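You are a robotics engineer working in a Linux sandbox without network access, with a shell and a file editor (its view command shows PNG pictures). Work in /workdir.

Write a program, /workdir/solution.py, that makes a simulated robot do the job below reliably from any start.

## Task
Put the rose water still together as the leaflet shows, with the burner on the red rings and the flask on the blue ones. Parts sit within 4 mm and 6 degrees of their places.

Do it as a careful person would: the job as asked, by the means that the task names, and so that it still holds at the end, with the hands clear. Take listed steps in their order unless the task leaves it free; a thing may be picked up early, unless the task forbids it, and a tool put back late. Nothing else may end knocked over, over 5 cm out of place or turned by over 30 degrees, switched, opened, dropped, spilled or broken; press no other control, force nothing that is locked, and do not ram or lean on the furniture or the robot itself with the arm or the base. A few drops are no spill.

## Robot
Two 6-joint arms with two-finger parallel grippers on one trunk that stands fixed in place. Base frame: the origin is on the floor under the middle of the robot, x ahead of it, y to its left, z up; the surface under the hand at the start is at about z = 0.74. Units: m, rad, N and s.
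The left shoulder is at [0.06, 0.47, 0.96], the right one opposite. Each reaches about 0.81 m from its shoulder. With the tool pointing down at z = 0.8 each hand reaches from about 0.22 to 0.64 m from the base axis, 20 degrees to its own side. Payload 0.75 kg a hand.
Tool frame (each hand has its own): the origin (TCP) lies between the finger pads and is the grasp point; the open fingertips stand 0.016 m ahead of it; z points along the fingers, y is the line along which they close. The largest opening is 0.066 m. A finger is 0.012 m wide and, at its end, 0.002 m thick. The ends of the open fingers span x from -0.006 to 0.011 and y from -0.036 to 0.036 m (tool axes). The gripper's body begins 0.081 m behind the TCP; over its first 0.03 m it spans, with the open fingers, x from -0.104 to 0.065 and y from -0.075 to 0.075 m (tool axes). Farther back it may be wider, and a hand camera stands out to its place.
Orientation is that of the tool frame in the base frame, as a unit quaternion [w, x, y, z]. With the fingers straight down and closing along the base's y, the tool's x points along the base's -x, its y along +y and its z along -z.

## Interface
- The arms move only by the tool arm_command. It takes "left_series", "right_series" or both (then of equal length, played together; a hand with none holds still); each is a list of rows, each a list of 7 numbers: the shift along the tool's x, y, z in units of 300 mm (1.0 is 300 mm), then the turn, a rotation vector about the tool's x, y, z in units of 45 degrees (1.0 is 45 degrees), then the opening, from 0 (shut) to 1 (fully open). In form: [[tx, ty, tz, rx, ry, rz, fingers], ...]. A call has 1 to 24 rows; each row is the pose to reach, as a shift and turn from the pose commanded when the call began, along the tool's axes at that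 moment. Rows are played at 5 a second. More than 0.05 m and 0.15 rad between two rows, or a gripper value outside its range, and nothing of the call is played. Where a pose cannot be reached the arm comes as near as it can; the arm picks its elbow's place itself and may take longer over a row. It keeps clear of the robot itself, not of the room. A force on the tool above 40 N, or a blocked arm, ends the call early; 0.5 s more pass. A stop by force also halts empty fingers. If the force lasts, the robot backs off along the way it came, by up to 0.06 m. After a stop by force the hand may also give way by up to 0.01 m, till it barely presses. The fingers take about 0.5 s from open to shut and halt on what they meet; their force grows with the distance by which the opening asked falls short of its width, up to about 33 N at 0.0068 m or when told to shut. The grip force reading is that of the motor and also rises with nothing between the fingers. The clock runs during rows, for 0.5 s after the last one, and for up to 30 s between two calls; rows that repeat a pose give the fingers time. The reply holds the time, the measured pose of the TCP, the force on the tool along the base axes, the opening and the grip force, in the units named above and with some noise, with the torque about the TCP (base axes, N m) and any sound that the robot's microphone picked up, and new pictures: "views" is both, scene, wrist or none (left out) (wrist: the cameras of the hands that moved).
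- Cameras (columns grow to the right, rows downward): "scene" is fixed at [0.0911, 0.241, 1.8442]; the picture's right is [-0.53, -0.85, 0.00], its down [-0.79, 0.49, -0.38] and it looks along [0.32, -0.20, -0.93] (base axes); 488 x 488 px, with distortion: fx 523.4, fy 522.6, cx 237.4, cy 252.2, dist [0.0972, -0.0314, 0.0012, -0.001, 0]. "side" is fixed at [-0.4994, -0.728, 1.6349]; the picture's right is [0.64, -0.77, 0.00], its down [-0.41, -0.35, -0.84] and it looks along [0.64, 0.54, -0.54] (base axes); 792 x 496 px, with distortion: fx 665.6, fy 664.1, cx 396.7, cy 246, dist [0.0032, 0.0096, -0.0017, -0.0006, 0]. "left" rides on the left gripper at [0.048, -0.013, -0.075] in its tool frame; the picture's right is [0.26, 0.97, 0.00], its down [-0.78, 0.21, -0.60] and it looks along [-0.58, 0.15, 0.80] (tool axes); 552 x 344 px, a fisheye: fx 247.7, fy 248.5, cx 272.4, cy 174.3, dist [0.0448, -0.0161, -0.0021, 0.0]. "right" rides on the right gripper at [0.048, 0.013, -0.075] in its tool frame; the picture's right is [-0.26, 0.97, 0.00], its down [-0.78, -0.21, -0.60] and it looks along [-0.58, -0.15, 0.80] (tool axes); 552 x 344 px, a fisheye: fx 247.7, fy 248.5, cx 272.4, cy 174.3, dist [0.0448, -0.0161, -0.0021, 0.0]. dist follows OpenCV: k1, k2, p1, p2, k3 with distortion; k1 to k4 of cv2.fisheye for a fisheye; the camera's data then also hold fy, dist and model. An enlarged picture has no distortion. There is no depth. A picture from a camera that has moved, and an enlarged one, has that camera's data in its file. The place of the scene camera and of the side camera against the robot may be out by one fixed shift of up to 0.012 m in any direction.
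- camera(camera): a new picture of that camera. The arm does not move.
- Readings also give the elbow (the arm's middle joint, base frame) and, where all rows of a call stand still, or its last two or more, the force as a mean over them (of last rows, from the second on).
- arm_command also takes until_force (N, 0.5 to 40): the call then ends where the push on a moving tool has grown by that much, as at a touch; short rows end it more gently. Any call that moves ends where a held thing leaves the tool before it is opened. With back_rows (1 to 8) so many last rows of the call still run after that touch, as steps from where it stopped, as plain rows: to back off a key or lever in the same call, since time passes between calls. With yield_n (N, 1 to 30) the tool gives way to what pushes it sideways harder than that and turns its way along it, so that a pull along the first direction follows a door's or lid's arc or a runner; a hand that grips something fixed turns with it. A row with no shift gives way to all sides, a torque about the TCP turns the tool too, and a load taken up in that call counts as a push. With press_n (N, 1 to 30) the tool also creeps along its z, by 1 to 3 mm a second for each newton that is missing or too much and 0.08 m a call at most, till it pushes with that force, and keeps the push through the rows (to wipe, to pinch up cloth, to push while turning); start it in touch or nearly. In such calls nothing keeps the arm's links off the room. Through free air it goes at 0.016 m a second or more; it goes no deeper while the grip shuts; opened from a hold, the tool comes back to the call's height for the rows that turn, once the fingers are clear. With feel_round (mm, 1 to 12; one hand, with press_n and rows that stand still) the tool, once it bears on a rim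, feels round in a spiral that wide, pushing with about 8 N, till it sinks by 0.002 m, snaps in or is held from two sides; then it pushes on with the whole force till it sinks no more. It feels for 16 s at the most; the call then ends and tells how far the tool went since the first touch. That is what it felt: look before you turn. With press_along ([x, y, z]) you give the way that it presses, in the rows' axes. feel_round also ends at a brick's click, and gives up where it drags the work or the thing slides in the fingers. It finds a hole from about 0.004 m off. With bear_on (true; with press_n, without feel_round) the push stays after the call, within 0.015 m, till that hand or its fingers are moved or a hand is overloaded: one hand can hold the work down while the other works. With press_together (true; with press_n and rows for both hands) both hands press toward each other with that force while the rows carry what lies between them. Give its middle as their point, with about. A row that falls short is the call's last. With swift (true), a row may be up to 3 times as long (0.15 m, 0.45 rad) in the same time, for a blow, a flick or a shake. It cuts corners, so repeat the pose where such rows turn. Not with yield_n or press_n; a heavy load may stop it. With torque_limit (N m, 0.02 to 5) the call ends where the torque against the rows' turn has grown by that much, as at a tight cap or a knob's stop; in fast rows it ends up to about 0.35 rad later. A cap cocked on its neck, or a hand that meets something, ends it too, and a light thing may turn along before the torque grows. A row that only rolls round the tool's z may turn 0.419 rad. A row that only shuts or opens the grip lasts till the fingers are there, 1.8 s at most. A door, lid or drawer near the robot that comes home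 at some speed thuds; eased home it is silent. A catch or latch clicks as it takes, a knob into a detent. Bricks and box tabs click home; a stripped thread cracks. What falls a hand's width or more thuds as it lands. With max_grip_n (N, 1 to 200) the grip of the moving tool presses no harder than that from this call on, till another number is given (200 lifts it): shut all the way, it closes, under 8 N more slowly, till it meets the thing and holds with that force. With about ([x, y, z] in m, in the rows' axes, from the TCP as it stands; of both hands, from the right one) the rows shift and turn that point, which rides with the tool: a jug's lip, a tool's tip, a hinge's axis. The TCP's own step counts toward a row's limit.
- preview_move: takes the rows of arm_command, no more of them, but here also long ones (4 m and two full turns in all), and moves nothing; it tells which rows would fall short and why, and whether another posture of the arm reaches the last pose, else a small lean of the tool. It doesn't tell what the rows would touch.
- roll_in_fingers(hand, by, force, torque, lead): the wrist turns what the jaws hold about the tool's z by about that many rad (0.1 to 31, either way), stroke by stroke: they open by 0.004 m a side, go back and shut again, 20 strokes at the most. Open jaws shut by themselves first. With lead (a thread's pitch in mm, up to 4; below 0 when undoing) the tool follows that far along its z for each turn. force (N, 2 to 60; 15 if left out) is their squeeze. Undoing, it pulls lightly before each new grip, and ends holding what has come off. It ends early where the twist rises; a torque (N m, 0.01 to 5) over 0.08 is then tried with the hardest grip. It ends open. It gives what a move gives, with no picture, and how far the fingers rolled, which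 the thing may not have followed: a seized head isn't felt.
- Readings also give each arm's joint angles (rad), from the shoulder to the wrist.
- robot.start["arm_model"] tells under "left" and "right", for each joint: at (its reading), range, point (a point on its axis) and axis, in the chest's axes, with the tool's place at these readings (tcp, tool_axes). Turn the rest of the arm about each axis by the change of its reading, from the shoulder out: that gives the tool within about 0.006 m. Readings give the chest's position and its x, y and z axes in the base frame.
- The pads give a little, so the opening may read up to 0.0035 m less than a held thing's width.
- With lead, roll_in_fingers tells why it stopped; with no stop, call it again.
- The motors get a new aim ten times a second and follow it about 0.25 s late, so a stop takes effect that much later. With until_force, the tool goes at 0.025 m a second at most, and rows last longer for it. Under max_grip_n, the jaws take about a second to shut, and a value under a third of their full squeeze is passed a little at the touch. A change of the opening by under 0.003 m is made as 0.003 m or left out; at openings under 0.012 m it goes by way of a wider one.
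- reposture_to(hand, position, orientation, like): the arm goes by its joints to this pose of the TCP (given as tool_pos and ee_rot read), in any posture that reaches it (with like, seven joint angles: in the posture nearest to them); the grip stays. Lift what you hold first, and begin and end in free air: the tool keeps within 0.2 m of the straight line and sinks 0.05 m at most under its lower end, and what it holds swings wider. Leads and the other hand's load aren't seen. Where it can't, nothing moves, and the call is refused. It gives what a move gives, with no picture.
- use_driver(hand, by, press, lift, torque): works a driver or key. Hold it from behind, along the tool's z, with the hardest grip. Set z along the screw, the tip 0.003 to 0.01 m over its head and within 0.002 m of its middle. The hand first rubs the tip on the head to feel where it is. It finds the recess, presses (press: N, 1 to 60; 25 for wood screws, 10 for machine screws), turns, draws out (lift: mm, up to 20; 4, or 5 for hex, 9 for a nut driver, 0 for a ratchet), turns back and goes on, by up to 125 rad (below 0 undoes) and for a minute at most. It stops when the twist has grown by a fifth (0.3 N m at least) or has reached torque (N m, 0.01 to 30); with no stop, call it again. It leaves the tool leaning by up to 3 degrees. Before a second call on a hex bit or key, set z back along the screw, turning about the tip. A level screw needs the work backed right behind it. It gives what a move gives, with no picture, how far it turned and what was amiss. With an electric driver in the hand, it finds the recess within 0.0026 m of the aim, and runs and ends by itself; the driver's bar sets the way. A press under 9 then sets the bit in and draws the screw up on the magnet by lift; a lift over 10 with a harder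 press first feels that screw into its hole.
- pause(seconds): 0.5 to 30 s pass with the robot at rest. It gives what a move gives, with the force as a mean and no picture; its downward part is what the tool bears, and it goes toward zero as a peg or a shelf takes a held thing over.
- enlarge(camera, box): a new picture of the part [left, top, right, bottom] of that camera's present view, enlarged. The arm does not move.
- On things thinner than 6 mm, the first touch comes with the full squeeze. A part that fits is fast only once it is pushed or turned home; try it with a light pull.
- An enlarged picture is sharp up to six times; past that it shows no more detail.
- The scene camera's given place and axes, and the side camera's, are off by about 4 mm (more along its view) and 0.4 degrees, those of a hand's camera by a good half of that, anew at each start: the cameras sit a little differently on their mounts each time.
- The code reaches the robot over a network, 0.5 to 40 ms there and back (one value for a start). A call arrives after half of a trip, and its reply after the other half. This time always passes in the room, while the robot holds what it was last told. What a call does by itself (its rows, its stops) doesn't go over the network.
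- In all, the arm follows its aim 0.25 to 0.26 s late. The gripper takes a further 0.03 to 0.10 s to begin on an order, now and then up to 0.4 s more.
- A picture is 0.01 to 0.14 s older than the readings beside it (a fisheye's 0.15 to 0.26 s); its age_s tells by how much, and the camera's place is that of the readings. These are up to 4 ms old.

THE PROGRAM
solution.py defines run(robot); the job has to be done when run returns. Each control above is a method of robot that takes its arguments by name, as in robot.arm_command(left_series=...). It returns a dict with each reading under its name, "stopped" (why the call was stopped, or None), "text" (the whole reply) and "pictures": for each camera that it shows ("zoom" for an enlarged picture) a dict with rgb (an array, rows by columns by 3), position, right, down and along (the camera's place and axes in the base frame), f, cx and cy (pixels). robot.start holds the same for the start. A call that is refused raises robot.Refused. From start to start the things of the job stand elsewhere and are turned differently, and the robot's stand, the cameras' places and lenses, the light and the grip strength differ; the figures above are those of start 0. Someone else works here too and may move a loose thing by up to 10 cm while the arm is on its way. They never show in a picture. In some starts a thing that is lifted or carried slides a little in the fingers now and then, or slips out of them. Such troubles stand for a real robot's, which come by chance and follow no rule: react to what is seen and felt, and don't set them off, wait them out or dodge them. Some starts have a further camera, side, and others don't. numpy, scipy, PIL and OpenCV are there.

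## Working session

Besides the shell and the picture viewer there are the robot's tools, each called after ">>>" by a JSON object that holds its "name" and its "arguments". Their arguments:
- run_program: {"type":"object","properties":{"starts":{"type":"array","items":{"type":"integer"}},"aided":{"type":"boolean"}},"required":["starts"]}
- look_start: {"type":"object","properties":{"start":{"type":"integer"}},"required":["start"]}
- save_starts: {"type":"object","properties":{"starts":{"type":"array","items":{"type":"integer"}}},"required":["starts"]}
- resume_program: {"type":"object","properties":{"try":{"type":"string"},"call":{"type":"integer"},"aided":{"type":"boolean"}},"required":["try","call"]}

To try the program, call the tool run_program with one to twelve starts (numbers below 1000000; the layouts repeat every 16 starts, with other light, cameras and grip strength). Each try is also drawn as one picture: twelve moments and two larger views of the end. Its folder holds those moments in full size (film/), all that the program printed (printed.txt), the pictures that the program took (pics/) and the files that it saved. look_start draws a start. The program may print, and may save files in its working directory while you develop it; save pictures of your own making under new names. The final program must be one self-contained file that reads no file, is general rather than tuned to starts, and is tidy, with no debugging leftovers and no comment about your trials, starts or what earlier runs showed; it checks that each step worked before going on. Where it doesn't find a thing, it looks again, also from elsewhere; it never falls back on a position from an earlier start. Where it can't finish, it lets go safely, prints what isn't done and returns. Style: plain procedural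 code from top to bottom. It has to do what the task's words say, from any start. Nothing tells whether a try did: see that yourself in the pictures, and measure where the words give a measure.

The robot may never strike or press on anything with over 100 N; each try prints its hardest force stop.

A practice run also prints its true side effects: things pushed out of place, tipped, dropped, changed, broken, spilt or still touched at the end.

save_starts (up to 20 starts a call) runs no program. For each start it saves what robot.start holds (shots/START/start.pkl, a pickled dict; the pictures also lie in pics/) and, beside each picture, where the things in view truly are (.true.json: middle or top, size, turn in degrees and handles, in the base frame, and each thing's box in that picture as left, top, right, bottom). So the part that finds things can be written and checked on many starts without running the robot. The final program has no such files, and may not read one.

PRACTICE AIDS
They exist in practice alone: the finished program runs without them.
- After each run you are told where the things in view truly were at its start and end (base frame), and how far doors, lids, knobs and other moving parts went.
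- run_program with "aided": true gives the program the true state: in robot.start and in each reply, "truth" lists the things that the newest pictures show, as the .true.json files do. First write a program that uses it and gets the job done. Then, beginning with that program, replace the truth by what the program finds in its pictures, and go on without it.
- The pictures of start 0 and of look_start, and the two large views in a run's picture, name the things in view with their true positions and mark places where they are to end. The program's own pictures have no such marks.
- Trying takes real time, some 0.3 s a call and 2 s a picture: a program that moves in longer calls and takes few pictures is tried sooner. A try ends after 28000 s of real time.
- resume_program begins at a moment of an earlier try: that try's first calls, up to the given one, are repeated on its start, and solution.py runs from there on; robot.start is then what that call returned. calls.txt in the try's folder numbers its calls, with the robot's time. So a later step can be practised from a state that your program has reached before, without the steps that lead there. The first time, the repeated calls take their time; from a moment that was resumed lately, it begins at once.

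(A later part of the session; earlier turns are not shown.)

```bash
cd /workdir && cat src/30_vision.py src/35_space.py src/40_motion.py
```

```text
# ---------------------------------------------------------------- pictures

def project(lens, points):
    """Pixel coordinates of points given in the camera's frame."""
    xy, depth = points[..., :2], points[..., 2:]
    if lens.get("model") == "fisheye":
        angle = np.arctan2(norm(xy)[..., None], depth)
        xy = unit(xy) * angle * np.polyval([*lens["dist"][::-1], 1], np.minimum(angle, 1.5) ** 2)
    else:
        xy = xy / np.maximum(depth, 1e-3)
        if lens.get("model"):
            k1, k2, p1, p2, k3 = lens["dist"]
            r2 = np.minimum(norm(xy)[..., None] ** 2, 1.0)
            xy = (xy * (np.polyval([k3, k2, k1, 1], r2) + 2 * (xy @ [p2, p1])[..., None])
                  + r2 * [p2, p1])
    return xy * [lens["f"], lens.get("fy", lens["f"])] + [lens["cx"] - 0.5, lens["cy"] - 0.5]


def camera_pose(picture):
    return pose(picture["position"], Rotation.from_matrix(
        np.column_stack([picture[key] for key in ("right", "down", "along")])).as_matrix())


def view_of(picture, camera):
    """A picture made ready for fitting; dark tones are stretched so that their edges count."""
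    tone = cv2.GaussianBlur(np.sqrt(np.float32(picture["rgb"]) + 12), (0, 0), 0.7)
    grain = np.median(norm(tone[::4, 2::4] - tone[::4, :-2:4])) / 2
    return {**picture, "eye": camera + " eye", "tone": tone, "faint": max(0.1, 3 * float(grain))}


def slant_of(view):
    """How clearly each pixel lies on an edge, and the cosine and sine of twice its slope."""
    gx, gy = (cv2.Sobel(view["tone"], -1, dx, 1 - dx, scale=1 / 8) for dx in (1, 0))
    xx, xy, yy = (cv2.GaussianBlur(cv2.transform(a * b, np.ones((1, 3))), (0, 0), 0.7)
                  for a, b in ((gx, gx), (gx, gy), (gy, gy)))
    size = np.hypot(xx - yy, 2 * xy) + 1e-9
    return size / (xx + yy + (2 * view["faint"]) ** 2), cv2.merge([(xx - yy) / size, 2 * xy / size])


def edge_maps(view, level):
    """How clearly an edge runs at each of eight slopes, in a picture halved level times."""
    maps = view.setdefault("maps", [])
    if not maps:
        clear, slants = slant_of(view)
        slopes = about(2, np.arange(8) * np.pi / 4)[:, :2, 0]
        agree = cv2.pow(cv2.transform(slants, slopes).clip(0), 4)
        agree -= 3 / 16
        agree *= clear[..., None]
        maps.append(agree)
    while len(maps) <= level:
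        maps.append(cv2.pyrDown(cv2.dilate(maps[-1], np.ones((3, 3)))))
    return maps[level]


def outline(world, view, name, margin=-3):
    """The edges of a thing in a view: room points, pixels, normals, weights and pixel rates."""
    eye, t = where(world, view["eye"]), where(world, name)
    points, tangents, weights = edges(SHAPES[name], apply(inverse(t), eye[:3, 3]))
    points, tangents = apply(t, points), tangents @ t[:3, :3].T
    local = apply(inverse(eye), points)
    pixels = project(view, local)
    size = np.array(view["rgb"].shape[1::-1])
    keep = np.all((pixels > -margin) & (pixels < size - 1 + margin), axis=1)
    keep &= (local[:, 2] > 0.5 * norm(local)) & (local[:, 2] > 0.02)
    lifted = points + unit(eye[:3, 3] - points) * 1.5 * MM
    for other in world["pose"]:
        if other in SHAPES and other != name and keep.any():
            back = inverse(where(world, other))
            keep[keep] = ~hides(SHAPES[other], apply(back, lifted[keep]), apply(back, eye[:3, 3]))
    points, tangents, local, pixels = points[keep], tangents[keep], local[keep], pixels[keep]
    rates = np.stack([project(view, local + 1e-6 * row) - pixels for row in eye[:3, :3]], 2) / 1e-6
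    along = (rates @ tangents[..., None])[..., 0]
    shown = np.minimum(1, norm(along) * norm(local) / view["f"])
    return {"view": view, "name": name, "points": points, "pixels": pixels, "rates": rates,
            "normals": unit(along)[:, ::-1] * [1, -1], "weights": weights[keep] * shown}


def pixel_rates(world, line):
    """How the pixels of an outline move with each of the filter's numbers."""
    out = np.zeros((len(line["points"]), 2, len(world["cov"])))
    for sign, start in ((1, line["name"]), (-1, line["view"]["eye"])):
        for name in lineage(world, start):
            axes = where(world, world["parent"][name])[:3, :3]
            lever = line["points"] - where(world, name)[:3, 3]
            both = [line["rates"] @ axes, np.cross(lever[:, None], line["rates"]) @ axes]
            out[:, :, world["slot"][name]] += sign * np.concatenate(both, axis=2)
    return out


def crossings(line, reach):
    """The picture's edges along each normal of an outline: their offsets and strengths."""
    steps = np.arange(-reach - 2, reach + 3)
    normals = line["normals"][:, None]
    tangents, colours = normals[..., ::-1] * [1, -1], 0
    for aside in (-2, -1, 0, 1, 2):
        at = line["pixels"][:, None] + steps[:, None] * normals + aside * tangents
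        colours += cv2.remap(line["view"]["tone"], np.float32(at), None, cv2.INTER_LINEAR,
                             borderMode=cv2.BORDER_REPLICATE) / 5
    slope = norm(colours[:, 2:] - colours[:, :-2]) / 2 + 1e-6
    before, here, after = slope[:, :-2], slope[:, 1:-1], slope[:, 2:]
    peak = (here > before) & (here >= after)
    bend = np.maximum(4 * here - 2 * (before + after), 1e-6)
    offsets = steps[2:-2] + peak * (after - before) / bend
    strength = here ** 2 / (here ** 2 + line["view"]["faint"] ** 2)
    return offsets, peak * strength * np.sqrt(here / cv2.dilate(here, np.ones((1, 7))))


def agreement(line):
    """For each point of an outline, how well an edge of the picture lies on it (0 to 1)."""
    if not len(line["points"]):
        return np.zeros(0)
    offsets, strength = crossings(line, 3)
    slack = np.hypot(0.95, 0.17 * MM * norm(line["rates"][:, :1]))
    return np.max(strength * np.exp(-0.5 * (offsets / slack) ** 2), axis=1)


def covariance_root(world):
    """A matrix that turns independent unit errors into those of the filter."""
    free = np.diag(world["cov"]) > 0
    values, vectors = np.linalg.eigh(world["cov"][free][:, free])
    keep = values > 1e-13
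    return np.eye(len(free))[:, free] @ (vectors[:, keep] * np.sqrt(values[keep]))


def correct(world, before, step):
    for name, t in before.items():
        world["pose"][name] = nudged(t, step[world["slot"][name]])


def outlines(world, views, names, margin=-3):
    lines = [outline(world, view, name, margin) for view in views for name in names]
    return [line for line in lines if line["weights"].sum() > 3]


def evenly(weights, count):
    """The indices of so many points, spread by their weights."""
    return np.searchsorted(np.cumsum(weights), (np.arange(count) + 0.5) / count * weights.sum())


def search(world, views, names, root):
    """Tries many corrections that the covariance allows, coarse to fine; gives the best."""
    lines = outlines(world, views, names)
    if not lines:
        return np.zeros(root.shape[1])
    chance = np.random.default_rng(0)
    shares = np.array([np.sqrt(line["weights"].sum()) for line in lines])
    probes = []
    for line, share in zip(lines, shares / shares.sum()):
        i = evenly(line["weights"], int(300 * share) + 1)
        slopes = np.round(heading(line["normals"][i]) * 8 / np.pi).astype(int) % 8
        probes.append((line["view"], line["pixels"][i], slopes, pixel_rates(world, line)[i] @ root))
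    rates = np.concatenate([probe[3] for probe in probes])
    gains, ways = np.linalg.eigh(np.tensordot(rates, rates, ((0, 1), (0, 1))) / len(rates))
    ways, gains = ways[:, gains > 0.1], np.sqrt(gains[gains > 0.1])
    best = np.zeros((1, len(gains)))
    if not len(gains) or gains.max() < 1.2:
        return ways @ best[0]
    top = int(np.clip(np.log2(gains.max() / 3), 0, 4))
    for stage, level in enumerate([top, top] + list(np.repeat(np.arange(top, -1, -1), 2))):
        spread = 1 / np.hypot(1.5, gains / (0.8 * 2 ** level)) if stage else 1.2
        tries = np.repeat(best, (1200 if stage else 5000) // len(best), axis=0)
        tries = np.vstack([best, tries + spread * chance.standard_normal(tries.shape)])
        score = -0.003 * np.sum(tries ** 2, axis=1)
        for view, pixels, slopes, rate in probes:
            maps = edge_maps(view, level)
            at = (np.float32(rate @ ways) @ np.float32(tries.T) + np.float32(pixels[..., None]))
            at = (at / 2 ** int(level) + 0.5).astype(np.int32)
            rows, columns = at[:, 1].clip(0, maps.shape[0] - 1), at[:, 0].clip(0, maps.shape[1] - 1)
            score += maps[rows, columns, slopes[:, None]].sum(axis=0) / len(rates)
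        order = np.argsort(-score)[:300]
        spots = tries[order] * gains / 2 ** level
        crowded = np.tril(norm(spots[:, None] - spots) < 1.5, -1).any(axis=1)
        best = tries[order[~crowded][:16]]
    return ways @ best[0]


def flaws(line):
    """How a whole outline may be off in place and size, as no shape or lens is exact."""
    spokes = line["pixels"] - line["pixels"].mean(axis=0)
    growth = np.sum(spokes * line["normals"], axis=1) / norm(spokes).mean()
    error = (1.2 if line["name"] in SOCKETS else 0.2) * MM * norm(line["rates"][:, 0]).mean()
    return np.c_[line["normals"], growth] * np.hypot(0.35, error)


def fit(world, views, names):
    """Moves the filter's frames until the named things lie on their edges in the views."""
    before, root = dict(world["pose"]), covariance_root(world)
    state = search(world, views, names, root)
    count, doubt = len(state), np.eye(len(state))
    for widths in ((2.5, 2.5, 2, 1.5), (1.5, 1.2, 1, 1), (0.8, 0.8, 0.8)):
        correct(world, before, root @ state[:count])
        lines = outlines(world, views, names)
        if not lines:
            break
        rates = np.vstack([np.sum(pixel_rates(world, line) * line["normals"][..., None], axis=1)
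                           for line in lines])
        rates = np.hstack([rates @ root, block_diag(*map(flaws, lines))])
        state = np.r_[state[:count], np.zeros(3 * len(lines))]
        offsets, strength = (np.vstack(m) for m in zip(*[crossings(line, 6) for line in lines]))
        offsets = offsets + (rates @ state)[:, None]
        trust = np.concatenate([line["weights"] * min(0.5, 40 / line["weights"].sum())
                                / (0.4 ** 2 + (0.12 * MM * norm(line["rates"][:, 0])) ** 2)
                                for line in lines])
        for width in widths:
            match = strength * np.exp(-0.5 * ((offsets - (rates @ state)[:, None]) / width) ** 2)
            total = match.sum(axis=1) + 1e-12
            weighted = rates.T * (trust * total / (total + 0.15))
            doubt = np.linalg.inv(np.eye(len(state)) + weighted @ rates)
            state = doubt @ (weighted @ (np.sum(match * offsets, axis=1) / total))
    correct(world, before, root @ state[:count])
    world["cov"] = root @ doubt[:count, :count] @ root.T


def match_of(world, views, names):
    """The share of the things' edges that the views confirm, and how much edge is in sight."""
    lines = outlines(world, views, names)
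    amount = sum(line["weights"].sum() for line in lines)
    return sum(agreement(line) @ line["weights"] for line in lines) / max(amount, 1), amount


# ---------------------------------------------------------------- free space

SIDEWAYS, ELBOW_SIDEWAYS = 0.615, 0.52
STAND_FRONT, STAND_TOP = 0.19, 0.85


def hand_parts(world, hand):
    """The shapes of a hand, its forearm and its load."""
    return [name for name in world["pose"]
            if name in SHAPES and f"{hand} link 2" in lineage(world, name)]


def clearance(world, points, radii, names, most=0.025):
    """The least gap, up to most, between each set of balls and the named things."""
    radii = np.broadcast_to(radii, points.shape[:-1])
    gaps = np.full(radii.shape, most)
    for name in names:
        corners = apply(where(world, name), SHAPES[name]["hull"])
        outside = np.maximum(corners.min(axis=0) - points, points - corners.max(axis=0))
        near = functools.reduce(np.maximum, np.moveaxis(outside, -1, 0)) - radii < gaps
        if near.any():
            local = apply(inverse(where(world, name)), points[near])
            gaps[near] = np.minimum(gaps[near], distance(SHAPES[name], local) - radii[near])
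    return gaps.min(axis=-1)


def room_gap(points, radii):
    """The least gap between each set of balls and the table, the robot's stand or the sides."""
    x, y, z = np.moveaxis(points, -1, 0)
    gaps = [z - TABLE, np.maximum(x - STAND_FRONT, z - STAND_TOP), SIDEWAYS - y]
    return np.min(np.min(gaps, axis=0) - radii, axis=-1)


def arm_gap(world, hand, q, opening, names, load=None):
    """For each posture, the least gap between the arm with its load and the room."""
    links, balls = arm_at(world, hand, q), hand_balls(opening)
    if load:
        skin = apply(world["pose"][load], SHAPES[load]["skin"])
        balls = np.vstack([balls, np.c_[skin, np.zeros(len(skin))]])
    forearm = apply(links[2], np.outer([0.15, 0.2, 0.25], UP))
    points = np.concatenate([apply(links[6], balls[:, :3]), forearm], axis=-2)
    radii = np.r_[balls[:, 3], [0.045] * 3]
    return np.min([clearance(world, points, radii, names), room_gap(points, radii),
                   ELBOW_SIDEWAYS + 0.012 - links[2][..., 1, 3]], axis=0)


def straight(world, hand, start, goal):
    """Joint angles along the tool's straight way from the posture start to the pose goal."""
    first = arm_at(world, hand, start)[6]
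    step = difference(goal, first)
    parts = np.linspace(0, 1, int(norm(step[:3]) / 0.012) + 2)[1:]
    tools = np.array([nudged(first, part * step) for part in parts])
    return np.vstack([start, reach(world, hand, tools)])


def overhang(world, hand, q):
    """How much too near the table's edge a hand's load would be carried in these postures."""
    load = held_by(world, hand)
    if not load:
        return 0
    places = apply(arm_at(world, hand, q)[6] @ world["pose"][load], SHAPES[load]["middle"])
    return np.maximum(0, world["edge"] + 0.07 - places[:, 0]).mean()


def route(world, hand, goal, opening):
    """Joint angles along a short clear way to a posture: out, across and in."""
    load = held_by(world, hand)
    names = things(world) + hand_parts(world, other(hand))
    legs = []
    for q in (world[hand]["q"], goal):
        tool = arm_at(world, hand, q)[6]
        inward = unit((SHOULDER[hand] - tool[:3, 3]) * [1, 1, 0])
        legs.append([])
        for rise in (0, 0.03, 0.06, 0.1, 0.14, 0.19, 0.25, 0.31):
            for back in (0, 0.04, 0.12):
                way = straight(world, hand, q, shifted(tool, rise * UP + back * inward))
                if leeway(way).min() >= min(0, leeway(q)) - 0.02:
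                    gaps = arm_gap(world, hand, way, opening, names, load)
                    legs[-1].append((way, gaps))
    for margin in (0.018, 0.008):
        outs, ins = ([way for way, gaps in found if gaps[-1] > margin
                      and gaps.min() > min(margin / 2, gaps[0] - 2 * MM)] for found in legs)
        ends = [[arm_at(world, hand, way[[0, -1]])[6][:, :3, 3] for way in ways]
                for ways in (outs, ins)]
        lengths = {(i, j): norm(a[1] - a[0]) + norm(b[1] - a[1]) + norm(b[1] - b[0])
                   + 5 * overhang(world, hand, np.linspace(outs[i][-1], ins[j][-1], 5))
                   for i, a in enumerate(ends[0]) for j, b in enumerate(ends[1])}
        for i, j in sorted(lengths, key=lengths.get):
            a, b = outs[i][-1], ins[j][-1]
            across = np.linspace(a, b, int(norm((b - a) * [6, 6, 4, 2, 2, 1]) / 0.2) + 2)
            if all(arm_gap(world, hand, across[k::4], opening, names, load).min(initial=1) > margin
                   for k in (2, 0, 1, 3)):
                return np.vstack([outs[i], across, ins[j][::-1]])
    raise Trouble(f"the {hand} hand finds no clear way")


# ---------------------------------------------------------------- moving the arms

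def play(robot, world, hand, aims):
    """Sends the arm through these commanded joint angles, one row for each."""
    arm = world[hand]
    tools = [tool_at(hand, arm["aim"])]
    for goal in tool_at(hand, aims):
        first, step = tools[-1], difference(goal, tools[-1])
        count = int(max(norm(step[:3]) / 0.048, norm(step[3:]) / 0.14)) + 1
        tools += [nudged(first, step * (k + 1) / count) for k in range(count)]
    while len(tools) > 1:
        steps = np.array([difference(inverse(tools[0]) @ t, np.eye(4)) for t in tools[1:25]])
        steps = steps[np.maximum.accumulate(norm(steps[:, 3:])) < 2.5]
        rows = np.c_[steps[:, :3] / 0.3, steps[:, 3:] / (45 * DEG),
                     np.full(len(steps), arm["opening"] / WIDEST)]
        reply = robot.arm_command(**{f"{hand}_series": rows.tolist()})
        take_reading(world, hand, reply)
        world["thud"] |= "thud" in reply["text"]
        if reply["stopped"] or "out of reach" in reply["text"]:
            arm["aim"] = arm["q"] + lead(world, hand, arm["q"], 0)
            raise Trouble(reply["stopped"] or f"the {hand} hand fell short")
        tools = tools[len(steps):]
    arm["aim"] = aims[-1]


def lead(world, hand, q, sense):
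    """How far commands must lead joints that turn in this sense, for weight and friction."""
    links = arm_at(world, hand, q)
    out = norm((links[3][..., :2, 3] + links[6][..., :2, 3]) / 2 - SHOULDER[hand][:2])[..., None]
    sag = np.array([0, 0, 6.5, 0, 1.5, 0]) + out * [0, 49.5, 0, 0, 0, 0]
    friction = np.array([2.8, 5, 7.5, 2.7, 4, 3.5]) + out * [0, 31, 0, 0, 0, 0]
    return (sense * friction - sag) / 1000


def follow(robot, world, hand, way, pace):
    """Leads the joints along a way, easing in and out; pace is the longest row (m)."""
    tools = tool_at(hand, way)
    steps = np.array([difference(b, a) for a, b in zip(tools, tools[1:])])
    marks = np.r_[0, np.cumsum(np.maximum(norm(steps[:, :3]), 0.3 * norm(steps[:, 3:])) + 1e-9)]
    count = np.arange(int(marks[-1] / pace) + 4)
    speeds = np.minimum(1, np.minimum(0.35 * (count + 1), 0.15 * 2.0 ** count[::-1]))
    rest = np.zeros(4 if marks[-1] > 0.06 else 1)
    times = np.cumsum(np.r_[speeds, rest]) / speeds.sum() * marks[-1]
    q, lately = (np.column_stack([np.interp(t, marks, column) for column in way.T])
                 for t in (times, times - 0.012))
    play(robot, world, hand, q + lead(world, hand, q, np.clip((q - lately) / 0.002, -1, 1)))


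def glide(robot, world, hand, goal, pace=0.012):
    """Moves the tool straight to a pose."""
    way = straight(world, hand, world[hand]["q"], goal)
    if leeway(way[1:]).min() < -0.1:
        raise Trouble(f"the {hand} hand cannot reach")
    follow(robot, world, hand, way, pace)


def travel(robot, world, hand, goal, opening=None):
    """Goes round whatever is in the way to a pose, and sets the fingers before it arrives."""
    arm, q = world[hand], reach(world, hand, goal)
    opening = arm["opening"] if opening is None else opening
    if leeway(q) < -0.1:
        raise Trouble(f"the {hand} hand cannot reach")
    if np.abs(q - arm["q"]).max() > 0.03:
        follow(robot, world, hand, route(world, hand, q, max(opening, arm["width"])), 0.035)
    if opening != arm["opening"]:
        set_fingers(robot, world, hand, opening)


def settle(robot, world, hand, goal, point, tolerance):
    """Glides to a pose, and again until a point of the tool's frame is where that pose puts it."""
    for _ in range(5):
        glide(robot, world, hand, goal)
        if norm((apply(where(world, hand), point) - apply(goal, point)) / tolerance) < 1:
            return


def set_fingers(robot, world, hand, opening):
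    world[hand]["opening"] = min(opening, WIDEST)
    play(robot, world, hand, np.tile(world[hand]["aim"], (2, 1)))


def pointing(position, azimuth, tilt):
    """A tool pose whose fingers lean from straight down toward an azimuth."""
    return pose(position, about(2, azimuth) @ about(1, np.pi - tilt))


def backed(tool, way):
    return tool @ pose(-way * UP)


def withdraw(robot, world, hand):
    """Raises an arm from its work, straight up if it is too hemmed in to plan a way."""
    q = world[hand]["q"]
    raised = np.clip(q - [0, 0.25, 0, 0, 0, 0], JOINT_LOW, JOINT_HIGH)
    way = np.array([q, raised])
    with contextlib.suppress(Trouble):
        way = route(world, hand, raised, world[hand]["width"])
    follow(robot, world, hand, way, 0.02)


def park(robot, world, hand):
    """Takes a hand out of the scene camera's view, and gives it an exactly known command."""
    side = np.sign(SHOULDER[hand][1])
    goal = pointing((0.04, 0.2 * side, 0.98), -95 * DEG * side, 0)
    if things(world):
        travel(robot, world, hand, arm_at(world, hand, joints_for(hand, goal))[6], WIDEST)
    world[hand]["aim"] = joints_for(hand, goal)
    take_reading(world, hand, robot.reposture_to(
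        hand=hand, position=goal[:3, 3].tolist(),
        orientation=np.roll(Rotation.from_matrix(goal[:3, :3]).as_quat(), 1).tolist(),
        like=np.insert(world[hand]["aim"] * SENSE[hand], 2, 0).tolist()))
```

```bash
cd /workdir && cat src/45_look.py src/60_plan.py
```

```text
# ---------------------------------------------------------------- looking

# The share of a thing's edges that a picture confirms: by chance, if it is there, beyond doubt.
CHANCE_MATCH, GOOD_MATCH, CLEAR_MATCH = 0.2, 0.42, 0.6
# Spreads (shift, turn) to allow a thing in turn when it is looked at again.
AT_REST = [(0.7 * MM, 0.6 * DEG), (4 * MM, 6 * DEG)]
ROUGHLY = [(3 * MM, 6 * DEG), (7 * MM, 13 * DEG)]
IN_HAND = np.array([(1, 0.3, 1, 10, 25, 10), (4, 0.7, 4, 50, 150, 50),
                    (7, 1, 7, 80, 300, 80)]) / 1000


def close_up(robot, world, camera, point, radius):
    """A list with the enlarged view of a ball in the room; empty if the camera cannot see it."""
    lens = world["lenses"][camera]
    local = apply(inverse(where(world, camera + " eye")), point)
    centre, size = project(lens, local), np.array(lens["rgb"].shape[1::-1])
    half = int(np.clip(lens["f"] * radius / norm(local), 36, size.min() / 2))
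    if local[2] < 0.02 or np.any(np.abs(centre - size / 2) > size / 2 + half / 2):
        return []
    x, y = (int(value) for value in np.clip(centre, half, size - half))
    reply = robot.enlarge(camera=camera, box=[x - half, y - half, x + half, y + half])
    return [take_view(world, camera, reply["pictures"]["zoom"])]


def in_sight(world, view, name):
    """Whether half or more of a thing should show in a view."""
    return richness(name, outline(world, view, name)["weights"].sum()) > 0.8


def range_of(world, hand, name):
    return norm(middle(world, name) - where(world, hand + " eye")[:3, 3])


def look_around(robot, world, hand):
    """Calibrates an arm by all that its camera sees, and notes loose parts that have gone."""
    views = [take_view(world, hand, robot.camera(camera=hand)["pictures"][hand])]
    names = [name for name in things(world, "leaflet") if range_of(world, hand, name) < 0.6]
    trial = snapshot(world)
    fit(trial, views, names)
    matches = {name: match_of(trial, views, [name])[0] for name in names}
    if sum(match > GOOD_MATCH for match in matches.values()) > 1:
        fit(world, views, [name for name in names if matches[name] > GOOD_MATCH])
        for name in names:
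            if (name in STEPS and not seated(world, name) and matches[name] < 0.25
                    and range_of(world, hand, name) < 0.3 and in_sight(world, views[0], name)
                    and not examine(robot, world, name, [hand])):
                world["lost"].add(name)


def sunk(world, name):
    """Whether a part would be well below the ground."""
    corners = apply(where(world, name), SHAPES[name]["hull"])
    return name in STEPS and corners[:, 2].min() < ground(world, corners).min() - 8 * MM


def confirm(world, views, name, spreads, beside=(), pivot=None, guesses=()):
    """Fits a thing: as it is, with freer cameras, with wider spreads, and from further guesses.

    Gives how well it matches in the first view; if it is not seen there, all stays as it was.
    """
    best, score = None, -np.inf
    tries = [(world["pose"][name], spread) for spread in (spreads[0], *spreads)]
    for attempt, (guess, spread) in enumerate(tries + [(t, spreads[0]) for t in guesses]):
        trial = snapshot(world)
        trial["pose"][name] = guess
        loosen(trial, name, spread, pivot)
        for frame in [*beside, *[world["parent"][view["eye"]] for view in views]]:
            if attempt == 1 and frame in HANDS:
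                loosen(trial, frame, (3 * MM, 0.014))
            elif attempt and (frame in STEPS or frame in HANDS):
                loosen(trial, frame, (1.5 * MM, 0.007))
        fit(trial, views, [name, *beside])
        match, amount = match_of(trial, views[:1], [name])
        tumbled = angle_between(trial["pose"][name][:3, 2], world["pose"][name][:3, 2]) > 40 * DEG
        far_fetched = tumbled and match * richness(name, amount) < 0.48
        if match < GOOD_MATCH or far_fetched or sunk(trial, name):
            continue
        matches, amounts = np.array([match_of(trial, [view], [thing])
                                     for thing in (name, *beside) for view in views]).T
        own = np.arange(len(amounts)) < len(views)
        surprise = 0.04 * tumbled + 0.1 * (attempt > 1 and seated(world, name))
        worth = matches - CHANCE_MATCH + 0.02 * (attempt == 0) - surprise * own
        if worth @ (np.sqrt(amounts) * (1 + 2 * own)) > score:
            best, score = trial, worth @ (np.sqrt(amounts) * (1 + 2 * own))
        if matches[amounts > 25].min(initial=1) > 0.55 and not len(guesses):
            break
    if not best:
        return 0
    world.update(best)
    return match_of(world, views[:1], [name])[0]


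def neighbours(world, name, count=3):
    """The nearest things, which help to place a camera."""
    skin = apply(where(world, name), SHAPES[name]["skin"])
    gaps = {thing: clearance(world, skin, 0, [thing], 0.1)
            for thing in things(world, name, "leaflet", *SOCKETS)}
    return [thing for thing in sorted(gaps, key=gaps.get)[:count] if gaps[thing] < 0.1]


def note_ground(world, name):
    """Tells the filter that a loose part touches the ground, if it is seen to be that near it."""
    t, cov, slot = where(world, name), world["cov"], world["slot"][name]
    corners = apply(t, SHAPES[name]["hull"])
    heights = corners[:, 2] - ground(world, corners)
    if abs(heights.min()) < 5 * MM:
        low = heights < heights.min() + 2 * MM
        rates = np.r_[UP, np.cross(corners[low].mean(axis=0) - t[:3, 3], UP)]
        gain = cov[:, slot] @ rates / (rates @ cov[np.ix_(slot, slot)] @ rates + (1.5 * MM) ** 2)
        correct(world, dict(world["pose"]), -gain * (heights.min() + 0.3 * MM))
        world["cov"] = cov - np.outer(gain, rates @ cov[slot])


def sight(robot, world, name, cameras, spreads, pivot=None, guesses=()):
    """Takes close views of a thing and fits it, together with its neighbours."""
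    point, radius = middle(world, name) - 0.01 * UP, SHAPES[name]["radius"] + 0.025
    views = [view for camera in cameras for view in close_up(robot, world, camera, point, radius)]
    views.sort(key=lambda view: match_of(world, [view], [name])[1] < 12)
    beside = neighbours(world, name)
    for thing in beside:
        loosen(world, thing, (0.4 * MM, 0.4 * MM, 0.2 * MM, 0.003, 0.003, 0.003))
    match = confirm(world, views, name, spreads, beside, pivot, guesses)
    if match and name in STEPS and not world["parent"][name]:
        note_ground(world, name)
    return match


def check_still(robot, world, name, hand):
    """Sights a thing that should not have moved with both hands' cameras, if need be twice."""
    if not any(sight(robot, world, name, [first, other(first)], AT_REST)
               for first in (hand, other(hand))):
        lose(world, name)


def examine(robot, world, name, cameras):
    """Sights a thing whose pose is roughly known: it may lie flatter, turned or end for end."""
    t, centre, guesses = world["pose"][name], SHAPES[name]["middle"], []
    if name in STEPS:
        tilts = np.abs(lying_tilts(name))
        tilt = tilts[np.abs(tilts - angle_between(t[:3, 2], UP)).argmin()]
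        flat = swing(t[:3, 2], about(2, heading(t[:3, 2])) @ about(1, tilt) @ UP) @ t[:3, :3]
        ways = [flat, t[:3, :3]] + [flat @ about(0, np.pi)] * int(abs(np.cos(tilt)) < 0.2)
        spins = about(2, np.arange(0, {"coil": 360, "tripod": 120}.get(name, 1), 30) * DEG)
        guesses = pose(apply(t, centre), np.vstack([way @ spins for way in ways])) @ pose(-centre)
    return sight(robot, world, name, cameras, ROUGHLY, guesses=guesses)


def examine_all_round(robot, world, name, cameras):
    """Sights a part that may have tumbled, trying it with its axis in every direction."""
    t, weight = where(world, name), SHAPES[name]["skin"].mean(axis=0)
    turns = turns_for(np.arange(7) * 30 * DEG, 30 * DEG)
    guesses = pose(apply(t, weight), turns) @ pose(-weight)
    if hover(world, name, t) < 0.01:
        guesses = [shifted(guess, -hover(world, name, guess) * UP) for guess in guesses]
    return sight(robot, world, name, cameras, ROUGHLY, guesses=guesses)


def watch_place(hand):
    return np.array([0.34, 0.37 * np.sign(SHOULDER[hand][1]), 1.0])


def watch(robot, world, hand):
    """Has an idle hand look at the base from its own side."""
    place = watch_place(hand)
    if norm(where(world, hand)[:3, 3] - place) > 0.05:
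        target = middle(world, "base") if "base" in world["pose"] else [0.47, 0, TABLE]
        travel(robot, world, hand, pointing(place, heading(target - place), 33 * DEG), WIDEST)
        look_around(robot, world, hand)


# ---------------------------------------------------------------- choosing a grip

STANDOFF = 0.04
LIFT = 0.03
EXTRA_MOVE = 3
STEADY = 7
SHOVE, SHOVE_OPENING = 0.04, 8 * MM
# The base turns about a point this many times as far from its middle as the ring that is pulled.
TRAIL = 3.5
# How far from its shoulder each hand works easily over the rings that it serves.
EASY_REACH = [("left", RED, 0.65), ("right", BLUE, 0.66), ("right", RED, 0.695)]


@functools.cache
def grips_of(name):
    """All ways to hold a thing: tool poses in its frame, with the facts about each."""
    found = []
    spins, period = np.arange(24) * 15 * DEG, 24 // WAYS_ROUND.get(name, 24)
    for kind, (*sizes, penalty) in enumerate(GRIPS[name]):
        height, radius, width, slack, depth = np.array(sizes) * MM
        axes = GRIP_AXES[name][kind] if name in GRIP_AXES else np.eye(4)
        pad = np.array([3 * MM, 0, 0.016 - depth])
        shut, wide = hand_balls(width + (6 if radius else 3) * MM), hand_balls(width + slack)
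        balls = np.vstack([shut] + [wide - [0, 0, way, -MM] for way in (0, 0.01, 0.025)])
        for step in range(48):
            tools = (axes @ pose(rotation=about(2, spins))
                     @ pose((0, radius, height), about(1, -step * 7.5 * DEG)) @ pose(-pad))
            sides = [tools] + [tools @ pose((0, -2 * radius, 0))] * bool(radius)
            for side, tools in enumerate(sides):
                points = apply(tools, balls[:, :3]).reshape(-1, 3)
                gaps = distance(SHAPES[name], points).reshape(len(spins), -1) - balls[:, 3]
                for i in np.flatnonzero(gaps.min(axis=1) > -0.3 * MM):
                    family = ((2 * kind + side) * 48 + step) * 24 + i % period
                    found.append((tools[i], pad, width, width + slack, penalty, family))
    facts = ("tool", "pad", "width", "opening", "penalty", "family")
    return dict(zip(facts, map(np.array, zip(*found))))


def awkwardness(world, hand, tools, opening, names, rise, daring=False):
    """A cost for working at each tool pose, from where the hand backs off or rises; inf: no way.

    Plans keep a little reach and room in reserve, which a daring hand uses up.
    """
    q = reach(world, hand, np.stack([tools, backed(tools, STANDOFF / 2), backed(tools, STANDOFF),
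                                     shifted(tools, rise * UP)]))
    room, gap = leeway(q).min(axis=0) + 0.06 * daring, np.full(len(tools), 0.025)
    for postures in q:
        fine = (room > 0) & (gap > MM)
        if fine.any():
            gaps = arm_gap(world, hand, postures[fine], opening, names)
            gap[fine] = np.minimum(gap[fine], gaps + 2 * MM * daring)
    lean = angle_between(-tools[:, 2, :3], about(1, 12 * DEG) @ UP)
    cost = (0.15 / (np.abs(room) + 0.04) + 0.006 / (np.abs(gap) + MM) + 2 * lean ** 2
            + 0.25 * np.abs(q[0, :, 3]) + 0.1 * np.abs(q[0, :, 5]))
    return np.where((room > 0) & (gap > MM), cost, np.inf)


def obstacles(world, hand, name):
    """What a hand has to keep clear of at a thing; that takes in the other hand if it holds it."""
    holder = hand_parts(world, other(hand)) if held_by(world, other(hand)) == name else []
    return [thing for thing in things(world) + holder if thing != name]


def grip_costs(world, name, t, rise, now=False):
    """The costs (hands by grips) of holding a thing at the pose t, now or later."""
    grips = grips_of(name)
    costs = np.tile(grips["penalty"] / 2, (2, 1))
    for row, hand in zip(costs, HANDS):
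        names = obstacles(world, hand, name) if now else things(world, name)
        for opening in np.unique(grips["opening"]):
            some = grips["opening"] == opening
            row[some] += awkwardness(world, hand, t @ grips["tool"][some], opening, names, rise)
    return costs


def by_family(name, costs):
    """For each grip, the least cost among those that differ from it only by the part's symmetry."""
    families = grips_of(name)["family"]
    least = np.full(families.max() + 1, np.inf)
    np.minimum.at(least, families, costs)
    return least[families]


def place_of(name):
    """Where a part belongs, in the frame of the base."""
    if name == "base":
        return np.zeros(3)
    host, x, z = STEPS[name][:3]
    return place_of(host) + np.array([x, 0, z]) * MM


def seat_of(world, name):
    """The pose in which a part sits on what is there now, drawn a little toward its true place."""
    host, x, z = STEPS[name][:3]
    base = where(world, "base")
    if name == "pipe":
        tall, low = (apply(where(world, part), SHAPES[part]["hull"][:, 2].max() * UP)
                     for part in ("dome", "coil"))
        height = where(world, "dome")[2, 3] + z * MM
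        return pose([*(tall + low)[:2] / 2, height], about(2, heading(low - tall)))
    tight = STEPS[name][4] * MM * UP
    point = apply(where(world, host), np.array([x, 0, z]) * MM + tight) - tight
    pull = (apply(base, place_of(name)) - point) * [1, 1, 0]
    return pose(point + unit(pull) * min(norm(pull), 0.4 * MM), about(2, heading(base[:3, 0])))


def note_seat(world, name):
    """Takes a part as seated if it is seen to sit true, and else as loose; tells which."""
    t, seat, centre = where(world, name), seat_of(world, name), SHAPES[name]["middle"]
    miss = apply(t, centre) - apply(seat, centre)
    true = norm(miss) < 3.8 * MM and miss[2] < 3 * MM and angle_between(t[:3, 2], UP) < 4.5 * DEG
    if true != seated(world, name):
        attach(world, name, STEPS[name][0] if true else None, (0.5 * MM, 0.5 * DEG))
    return true


def free_spots(world, name):
    """The roomiest level places for a part: right, middle, left, and nearest to both arms."""
    radius = SHAPES[name]["radius"]
    spots = np.mgrid[0.07:0.32:0.01, -0.4:0.45:0.01, 0:1].reshape(3, -1).T + [world["edge"], 0, 0]
    heights = np.array([ground(world, spots + about(2, angle) @ [radius, 0, 0])
                        for angle in np.arange(12) * 30 * DEG])
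    spots[:, 2] = heights[0]
    spots = spots[(np.ptp(heights, axis=0) == 0) & (heights[0] < TABLE + 0.012)]
    skins = np.vstack([apply(where(world, thing), SHAPES[thing]["skin"])
                       for thing in things(world, name)])
    room = KDTree(skins[skins[:, 2] > TABLE + 0.012, :2]).query(spots[:, :2])[0] - radius
    spots, room = spots[room > 5 * MM], np.minimum(room[room > 5 * MM], 0.05)
    if not len(spots):
        raise Trouble(f"there is no room for the {name}")
    ways = [0.15 * norm(spots[:, :2] - [world["edge"] + 0.19, y]) for y in (-0.25, 0, 0.3)]
    ways.append(0.8 * np.max([norm(spots - SHOULDER[hand]) for hand in HANDS], axis=0))
    return spots[np.unique(np.argmax(room - ways, axis=1))]


def resting_poses(world, name, tilts):
    """Poses with these tilts in which a part could be put down for a while."""
    poses = [pose(spot, about(2, yaw) @ about(0, tilt)) @ pose(-SHAPES[name]["middle"])
             for spot in free_spots(world, name) for tilt in tilts
             for yaw in np.arange(12 if name == "pipe" or np.sin(tilt) > 0.1 else 1) * 30 * DEG]
    return np.array([shifted(t, -hover(world, name, t) * UP) for t in poses])


def shakiness(name, poses):
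    """How far (rad) a part in these poses is from one in which it rests firmly."""
    tilts = angle_between(poses[:, :3, 2], UP)
    return np.abs(tilts[:, None] - np.abs(resting_tilts(name, 2 * STEADY))).min(axis=1)


def taking_costs(world, name, rise):
    """The costs (hands by grips) of taking a thing where it is; ways tried before cost more."""
    t = where(world, name)
    costs = grip_costs(world, name, t, rise, now=True)
    costs[[held_by(world, hand) is not None for hand in HANDS]] = np.inf
    for rotation in world["tried"][name]:
        alike = np.sum((t @ grips_of(name)["tool"])[:, :3, :3] * rotation, axis=(1, 2)) - 3
        costs += np.exp(5 * alike)
    return costs


def leaving_costs(world, name, t, rise):
    """The costs (hands by grips) of leaving a part at the pose t, turned in any way that fits."""
    return np.array([by_family(name, row) for row in grip_costs(world, name, t, rise)])


def cheapest(name, costs):
    """The hand and the grip with the least of the costs (hands by grips)."""
    if not np.isfinite(costs.min()):
        raise Trouble(f"there is no way to take the {name}")
    hand, i = np.unravel_index(costs.argmin(), costs.shape)
    return HANDS[hand], {key: column[i] for key, column in grips_of(name).items()}


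def plan_look(world, name):
    """The hand and its pose (as a grip) for a close look at a part."""
    point, options = middle(world, name), []
    for hand, tilt, way in itertools.product(HANDS, (0, 25, 50, 70), (0.02, 0.06, 0.11, 0.18)):
        tool = backed(pointing(point, heading(point - SHOULDER[hand]), tilt * DEG), way)
        cost = 30 * way + awkwardness(world, hand, tool[None], WIDEST, things(world), 0)[0]
        options.append((cost, hand, tool))
    cost, hand, tool = min(options, key=lambda option: option[0])
    if np.isinf(cost):
        lose(world, name)
    return hand, {"tool": inverse(where(world, name)) @ tool, "opening": WIDEST}


def plan_handover(world, name, here, there):
    """The hand, grip and pose in which to hold a part out for the other hand to take it."""
    offers = [pose((world["edge"] + 0.13, y, z), about(2, yaw)) @ pose(-SHAPES[name]["middle"])
              for y, z in ((-0.14, 0.9), (0, 1.05), (0.14, 0.9))
              for yaw in np.arange(12) * 30 * DEG]
    meeting = np.array([grip_costs(world, name, t, LIFT) for t in offers])
    giving, taking = here + meeting, (meeting + there)[:, ::-1]
    hopes, grips = giving + taking.min(axis=2, keepdims=True), grips_of(name)
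    balls = hand_balls(grips["opening"].max())
    balls = np.vstack([balls, balls - [0, 0, STANDOFF, 0]])
    centres, costs = apply(grips["tool"], balls[:, :3]), np.full(hopes.shape, np.inf)
    for i, hand, k in zip(*np.unravel_index(np.argsort(hopes, axis=None)[:400], hopes.shape)):
        if hopes[i, hand, k] >= costs.min():
            break
        some = np.argsort(taking[i, hand])[:60]
        gaps = norm(centres[some, :, None] - centres[k]) - balls[:, 3:] - balls[:, 3]
        apart = gaps.min(axis=(1, 2)) > 0.012
        costs[i, hand, k] = giving[i, hand, k] + taking[i, hand, some[apart]].min(initial=np.inf)
    best = costs.min(axis=(1, 2)).argmin()
    return *cheapest(name, costs[best]), offers[best]


def plan_shove(world, name):
    """The hand, its start (as a grip) and the shift that push a part to where it can be taken."""
    t, others, balls = where(world, name), things(world, name), hand_balls(SHOVE_OPENING)
    skin, lengths = apply(t, SHAPES[name]["skin"]), np.linspace(-0.01, SHOVE, 8)
    run_up = np.arange(-SHAPES[name]["radius"] - 0.04, 0.04, 3 * MM)
    best, least = None, np.inf
    for yaw in np.arange(12) * 30 * DEG:
        direction = about(2, yaw)[:, 0]
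        swept = np.vstack([skin + length * direction + 3 * MM * UP for length in lengths[3:]])
        to_edge = direction[0] < 0.5 and swept[:, 0].min() < world["edge"] + 0.06
        if to_edge or clearance(world, swept, 0, others) < 0:
            continue
        taking = grip_costs(world, name, shifted(t, SHOVE * direction), LIFT)
        ends = middle(world, name) + np.outer([0, SHOVE], direction)
        after = (min(taking.min(), 3 * EXTRA_MOVE) + 200 * np.ptp(ground(world, ends))
                 + 20 * norm(ends[1] - [world["edge"] + 0.15, 0, TABLE]))
        for hand, tilt, roll, height in itertools.product(HANDS, (0, 20, 40), range(4), (4, 12)):
            tip = np.r_[skin[:, :2].mean(axis=0), skin[:, 2].min() + height * MM]
            azimuth = heading(tip - SHOULDER[hand])
            tools = (pointing(tip + np.outer(run_up, direction), azimuth, tilt * DEG)
                     @ pose(-0.016 * UP, about(2, azimuth - yaw + roll * 90 * DEG)))
            touching = clearance(world, apply(tools, balls[:, :3]), balls[:, 3], [name]) < -MM
            way = shifted(tools[touching.argmax()], np.outer(lengths, direction))
            effort = awkwardness(world, hand, way, SHOVE_OPENING, others, 0)
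            cost = after + roll % 2 + effort.max() / 2
            if touching.any() and cost < least:
                grip = {"tool": inverse(t) @ way[0], "opening": SHOVE_OPENING}
                best, least = (hand, grip, np.ptp(lengths) * direction), cost
    if not best:
        world["lost"].add(name)
        raise Trouble(f"there is no way to take the {name}")
    return best


def plan_carry(world, name, aside):
    """The kind of a part's next move (seat, rest or offer), with its hand, grip and goal.

    Where no grip serves well at both ends, the part is put down once or twice on the way to its
    seat, or else passed from hand to hand.
    """
    here = taking_costs(world, name, LIFT)
    if np.isinf(here.min()):
        raise Trouble(f"there is no way to take the {name}")
    rise = STEPS[name][3] * MM + 0.015
    there = np.inf if aside else leaving_costs(world, name, seat_of(world, name), rise)
    if (here + there).min() < 2 * EXTRA_MOVE:
        return "seat", *cheapest(name, here + there), None
    rests = resting_poses(world, name, resting_tilts(name, STEADY))
    tolls = EXTRA_MOVE + 2 * shakiness(name, rests)
    resting = np.array([leaving_costs(world, name, t, LIFT) for t in rests])
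    if aside:
        onward = tolls + angle_between(rests[:, :3, 2], UP)
    else:
        onward = tolls + (resting + there).min(axis=(1, 2))
        further = (resting + onward[:, None, None]).min(axis=0)
        onward = tolls + (resting + np.minimum(there, further)).min(axis=(1, 2))
    options = np.array([here + there, *(here + resting + onward[:, None, None])])
    if np.isinf(options.min()) and np.isfinite(np.min(there)):
        return "offer", *plan_handover(world, name, here, there)
    best = options.min(axis=(1, 2)).argmin()
    return "rest" if best else "seat", *cheapest(name, options[best]), (rests, onward)


def plan_move(world, name, aside):
    """Like plan_carry; a part that is too hard to grip where it lies is pushed first."""
    try:
        return plan_carry(world, name, aside)
    except Trouble:
        if name not in things(world) or taking_costs(world, name, LIFT).min() < EXTRA_MOVE:
            raise
        return "shove", *plan_shove(world, name)


def in_the_way(world, name):
    """A later part that has to be put aside before this one can be seated, if there is one."""
    skin = apply(seat_of(world, name), SHAPES[name]["skin"])
    sweep = np.vstack([skin + rise * MM * UP for rise in range(0, STEPS[name][3] + 60, 15)])
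    later = [part for part in list(STEPS)[list(STEPS).index(name) + 1:] if part in world["pose"]]
    found = [part for part in later if clearance(world, sweep, 0, [part]) < 4 * MM]
    piled = [part for part in later if set(lineage(world, part)) & {name, *found}]
    return piled[-1] if piled else None


def overreach(world, t):
    """By how much the rings of a base at the pose t are beyond the easy reach of the hands.

    The blue rings count as farther off where the still's tall side will stand in front of them.
    """
    total = 0
    for hand, x, most in EASY_REACH:
        way = (apply(t, [x * MM, 0, 0]) - where(world, f"{hand} link 0")[:3, 3])[:2]
        behind = max(0, unit(way) @ t[:2, 0]) ** 6 * (x == BLUE)
        total += max(0, norm(way) + 0.035 * behind - most)
    return total


def plan_drag(world):
    """The hand, grip and way (poses) that best slide the base into reach; None if it is fine.

    The base is pulled by a ring, along the line in which the fingers close, and trails behind it.
    """
    base, skin, others = where(world, "base"), SHAPES["base"]["skin"], things(world, "base")
    if overreach(world, base) < 0.025:
        return None
    grips, costs = grips_of("base"), taking_costs(world, "base", LIFT)
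    lengths = np.arange(25) * 5 * MM
    margins = np.minimum(0.3 * lengths - 2 * MM, 0.016)
    best, least = None, overreach(world, base) - 0.005
    for axes, (_, _, width, *_) in zip(GRIP_AXES["base"], GRIPS["base"]):
        for direction in about(2, np.arange(24) * 15 * DEG)[:, :, 0]:
            square = np.abs((base @ grips["tool"])[:, :3, 1] @ direction) > 0.97
            fitting = np.where(square & (grips["width"] == width * MM), costs, np.inf)
            if np.isinf(fitting.min()):
                continue
            hand, grip = cheapest("base", fitting)
            way = [base]
            for ring in (base @ axes)[:3, 3] + np.outer(lengths[1:], direction):
                trail = (ring - apply(way[-1], -TRAIL * axes[:3, 3])) * axes[0, 3]
                way.append(pose(ring, about(2, heading(trail))) @ inverse(axes))
            way = np.array(way)
            points = apply(way, skin)
            gaps = np.minimum(clearance(world, points, 0, others),
                              points[..., 0].min(axis=1) - world["edge"])
            effort = awkwardness(world, hand, way @ grip["tool"], grip["opening"], others, 0)
            sideways = abs(np.cross(unit(ring - SHOULDER[hand]), direction)[2])
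            for i in np.flatnonzero(np.cumprod((gaps > margins) & np.isfinite(effort))):
                cost = (overreach(world, way[i]) + (0.1 + 0.15 * sideways) * lengths[i]
                        + 0.0015 * (fitting.min() + effort[i]))
                if cost < least:
                    best, least = (hand, grip, way[:i + 1]), cost
    return best
```

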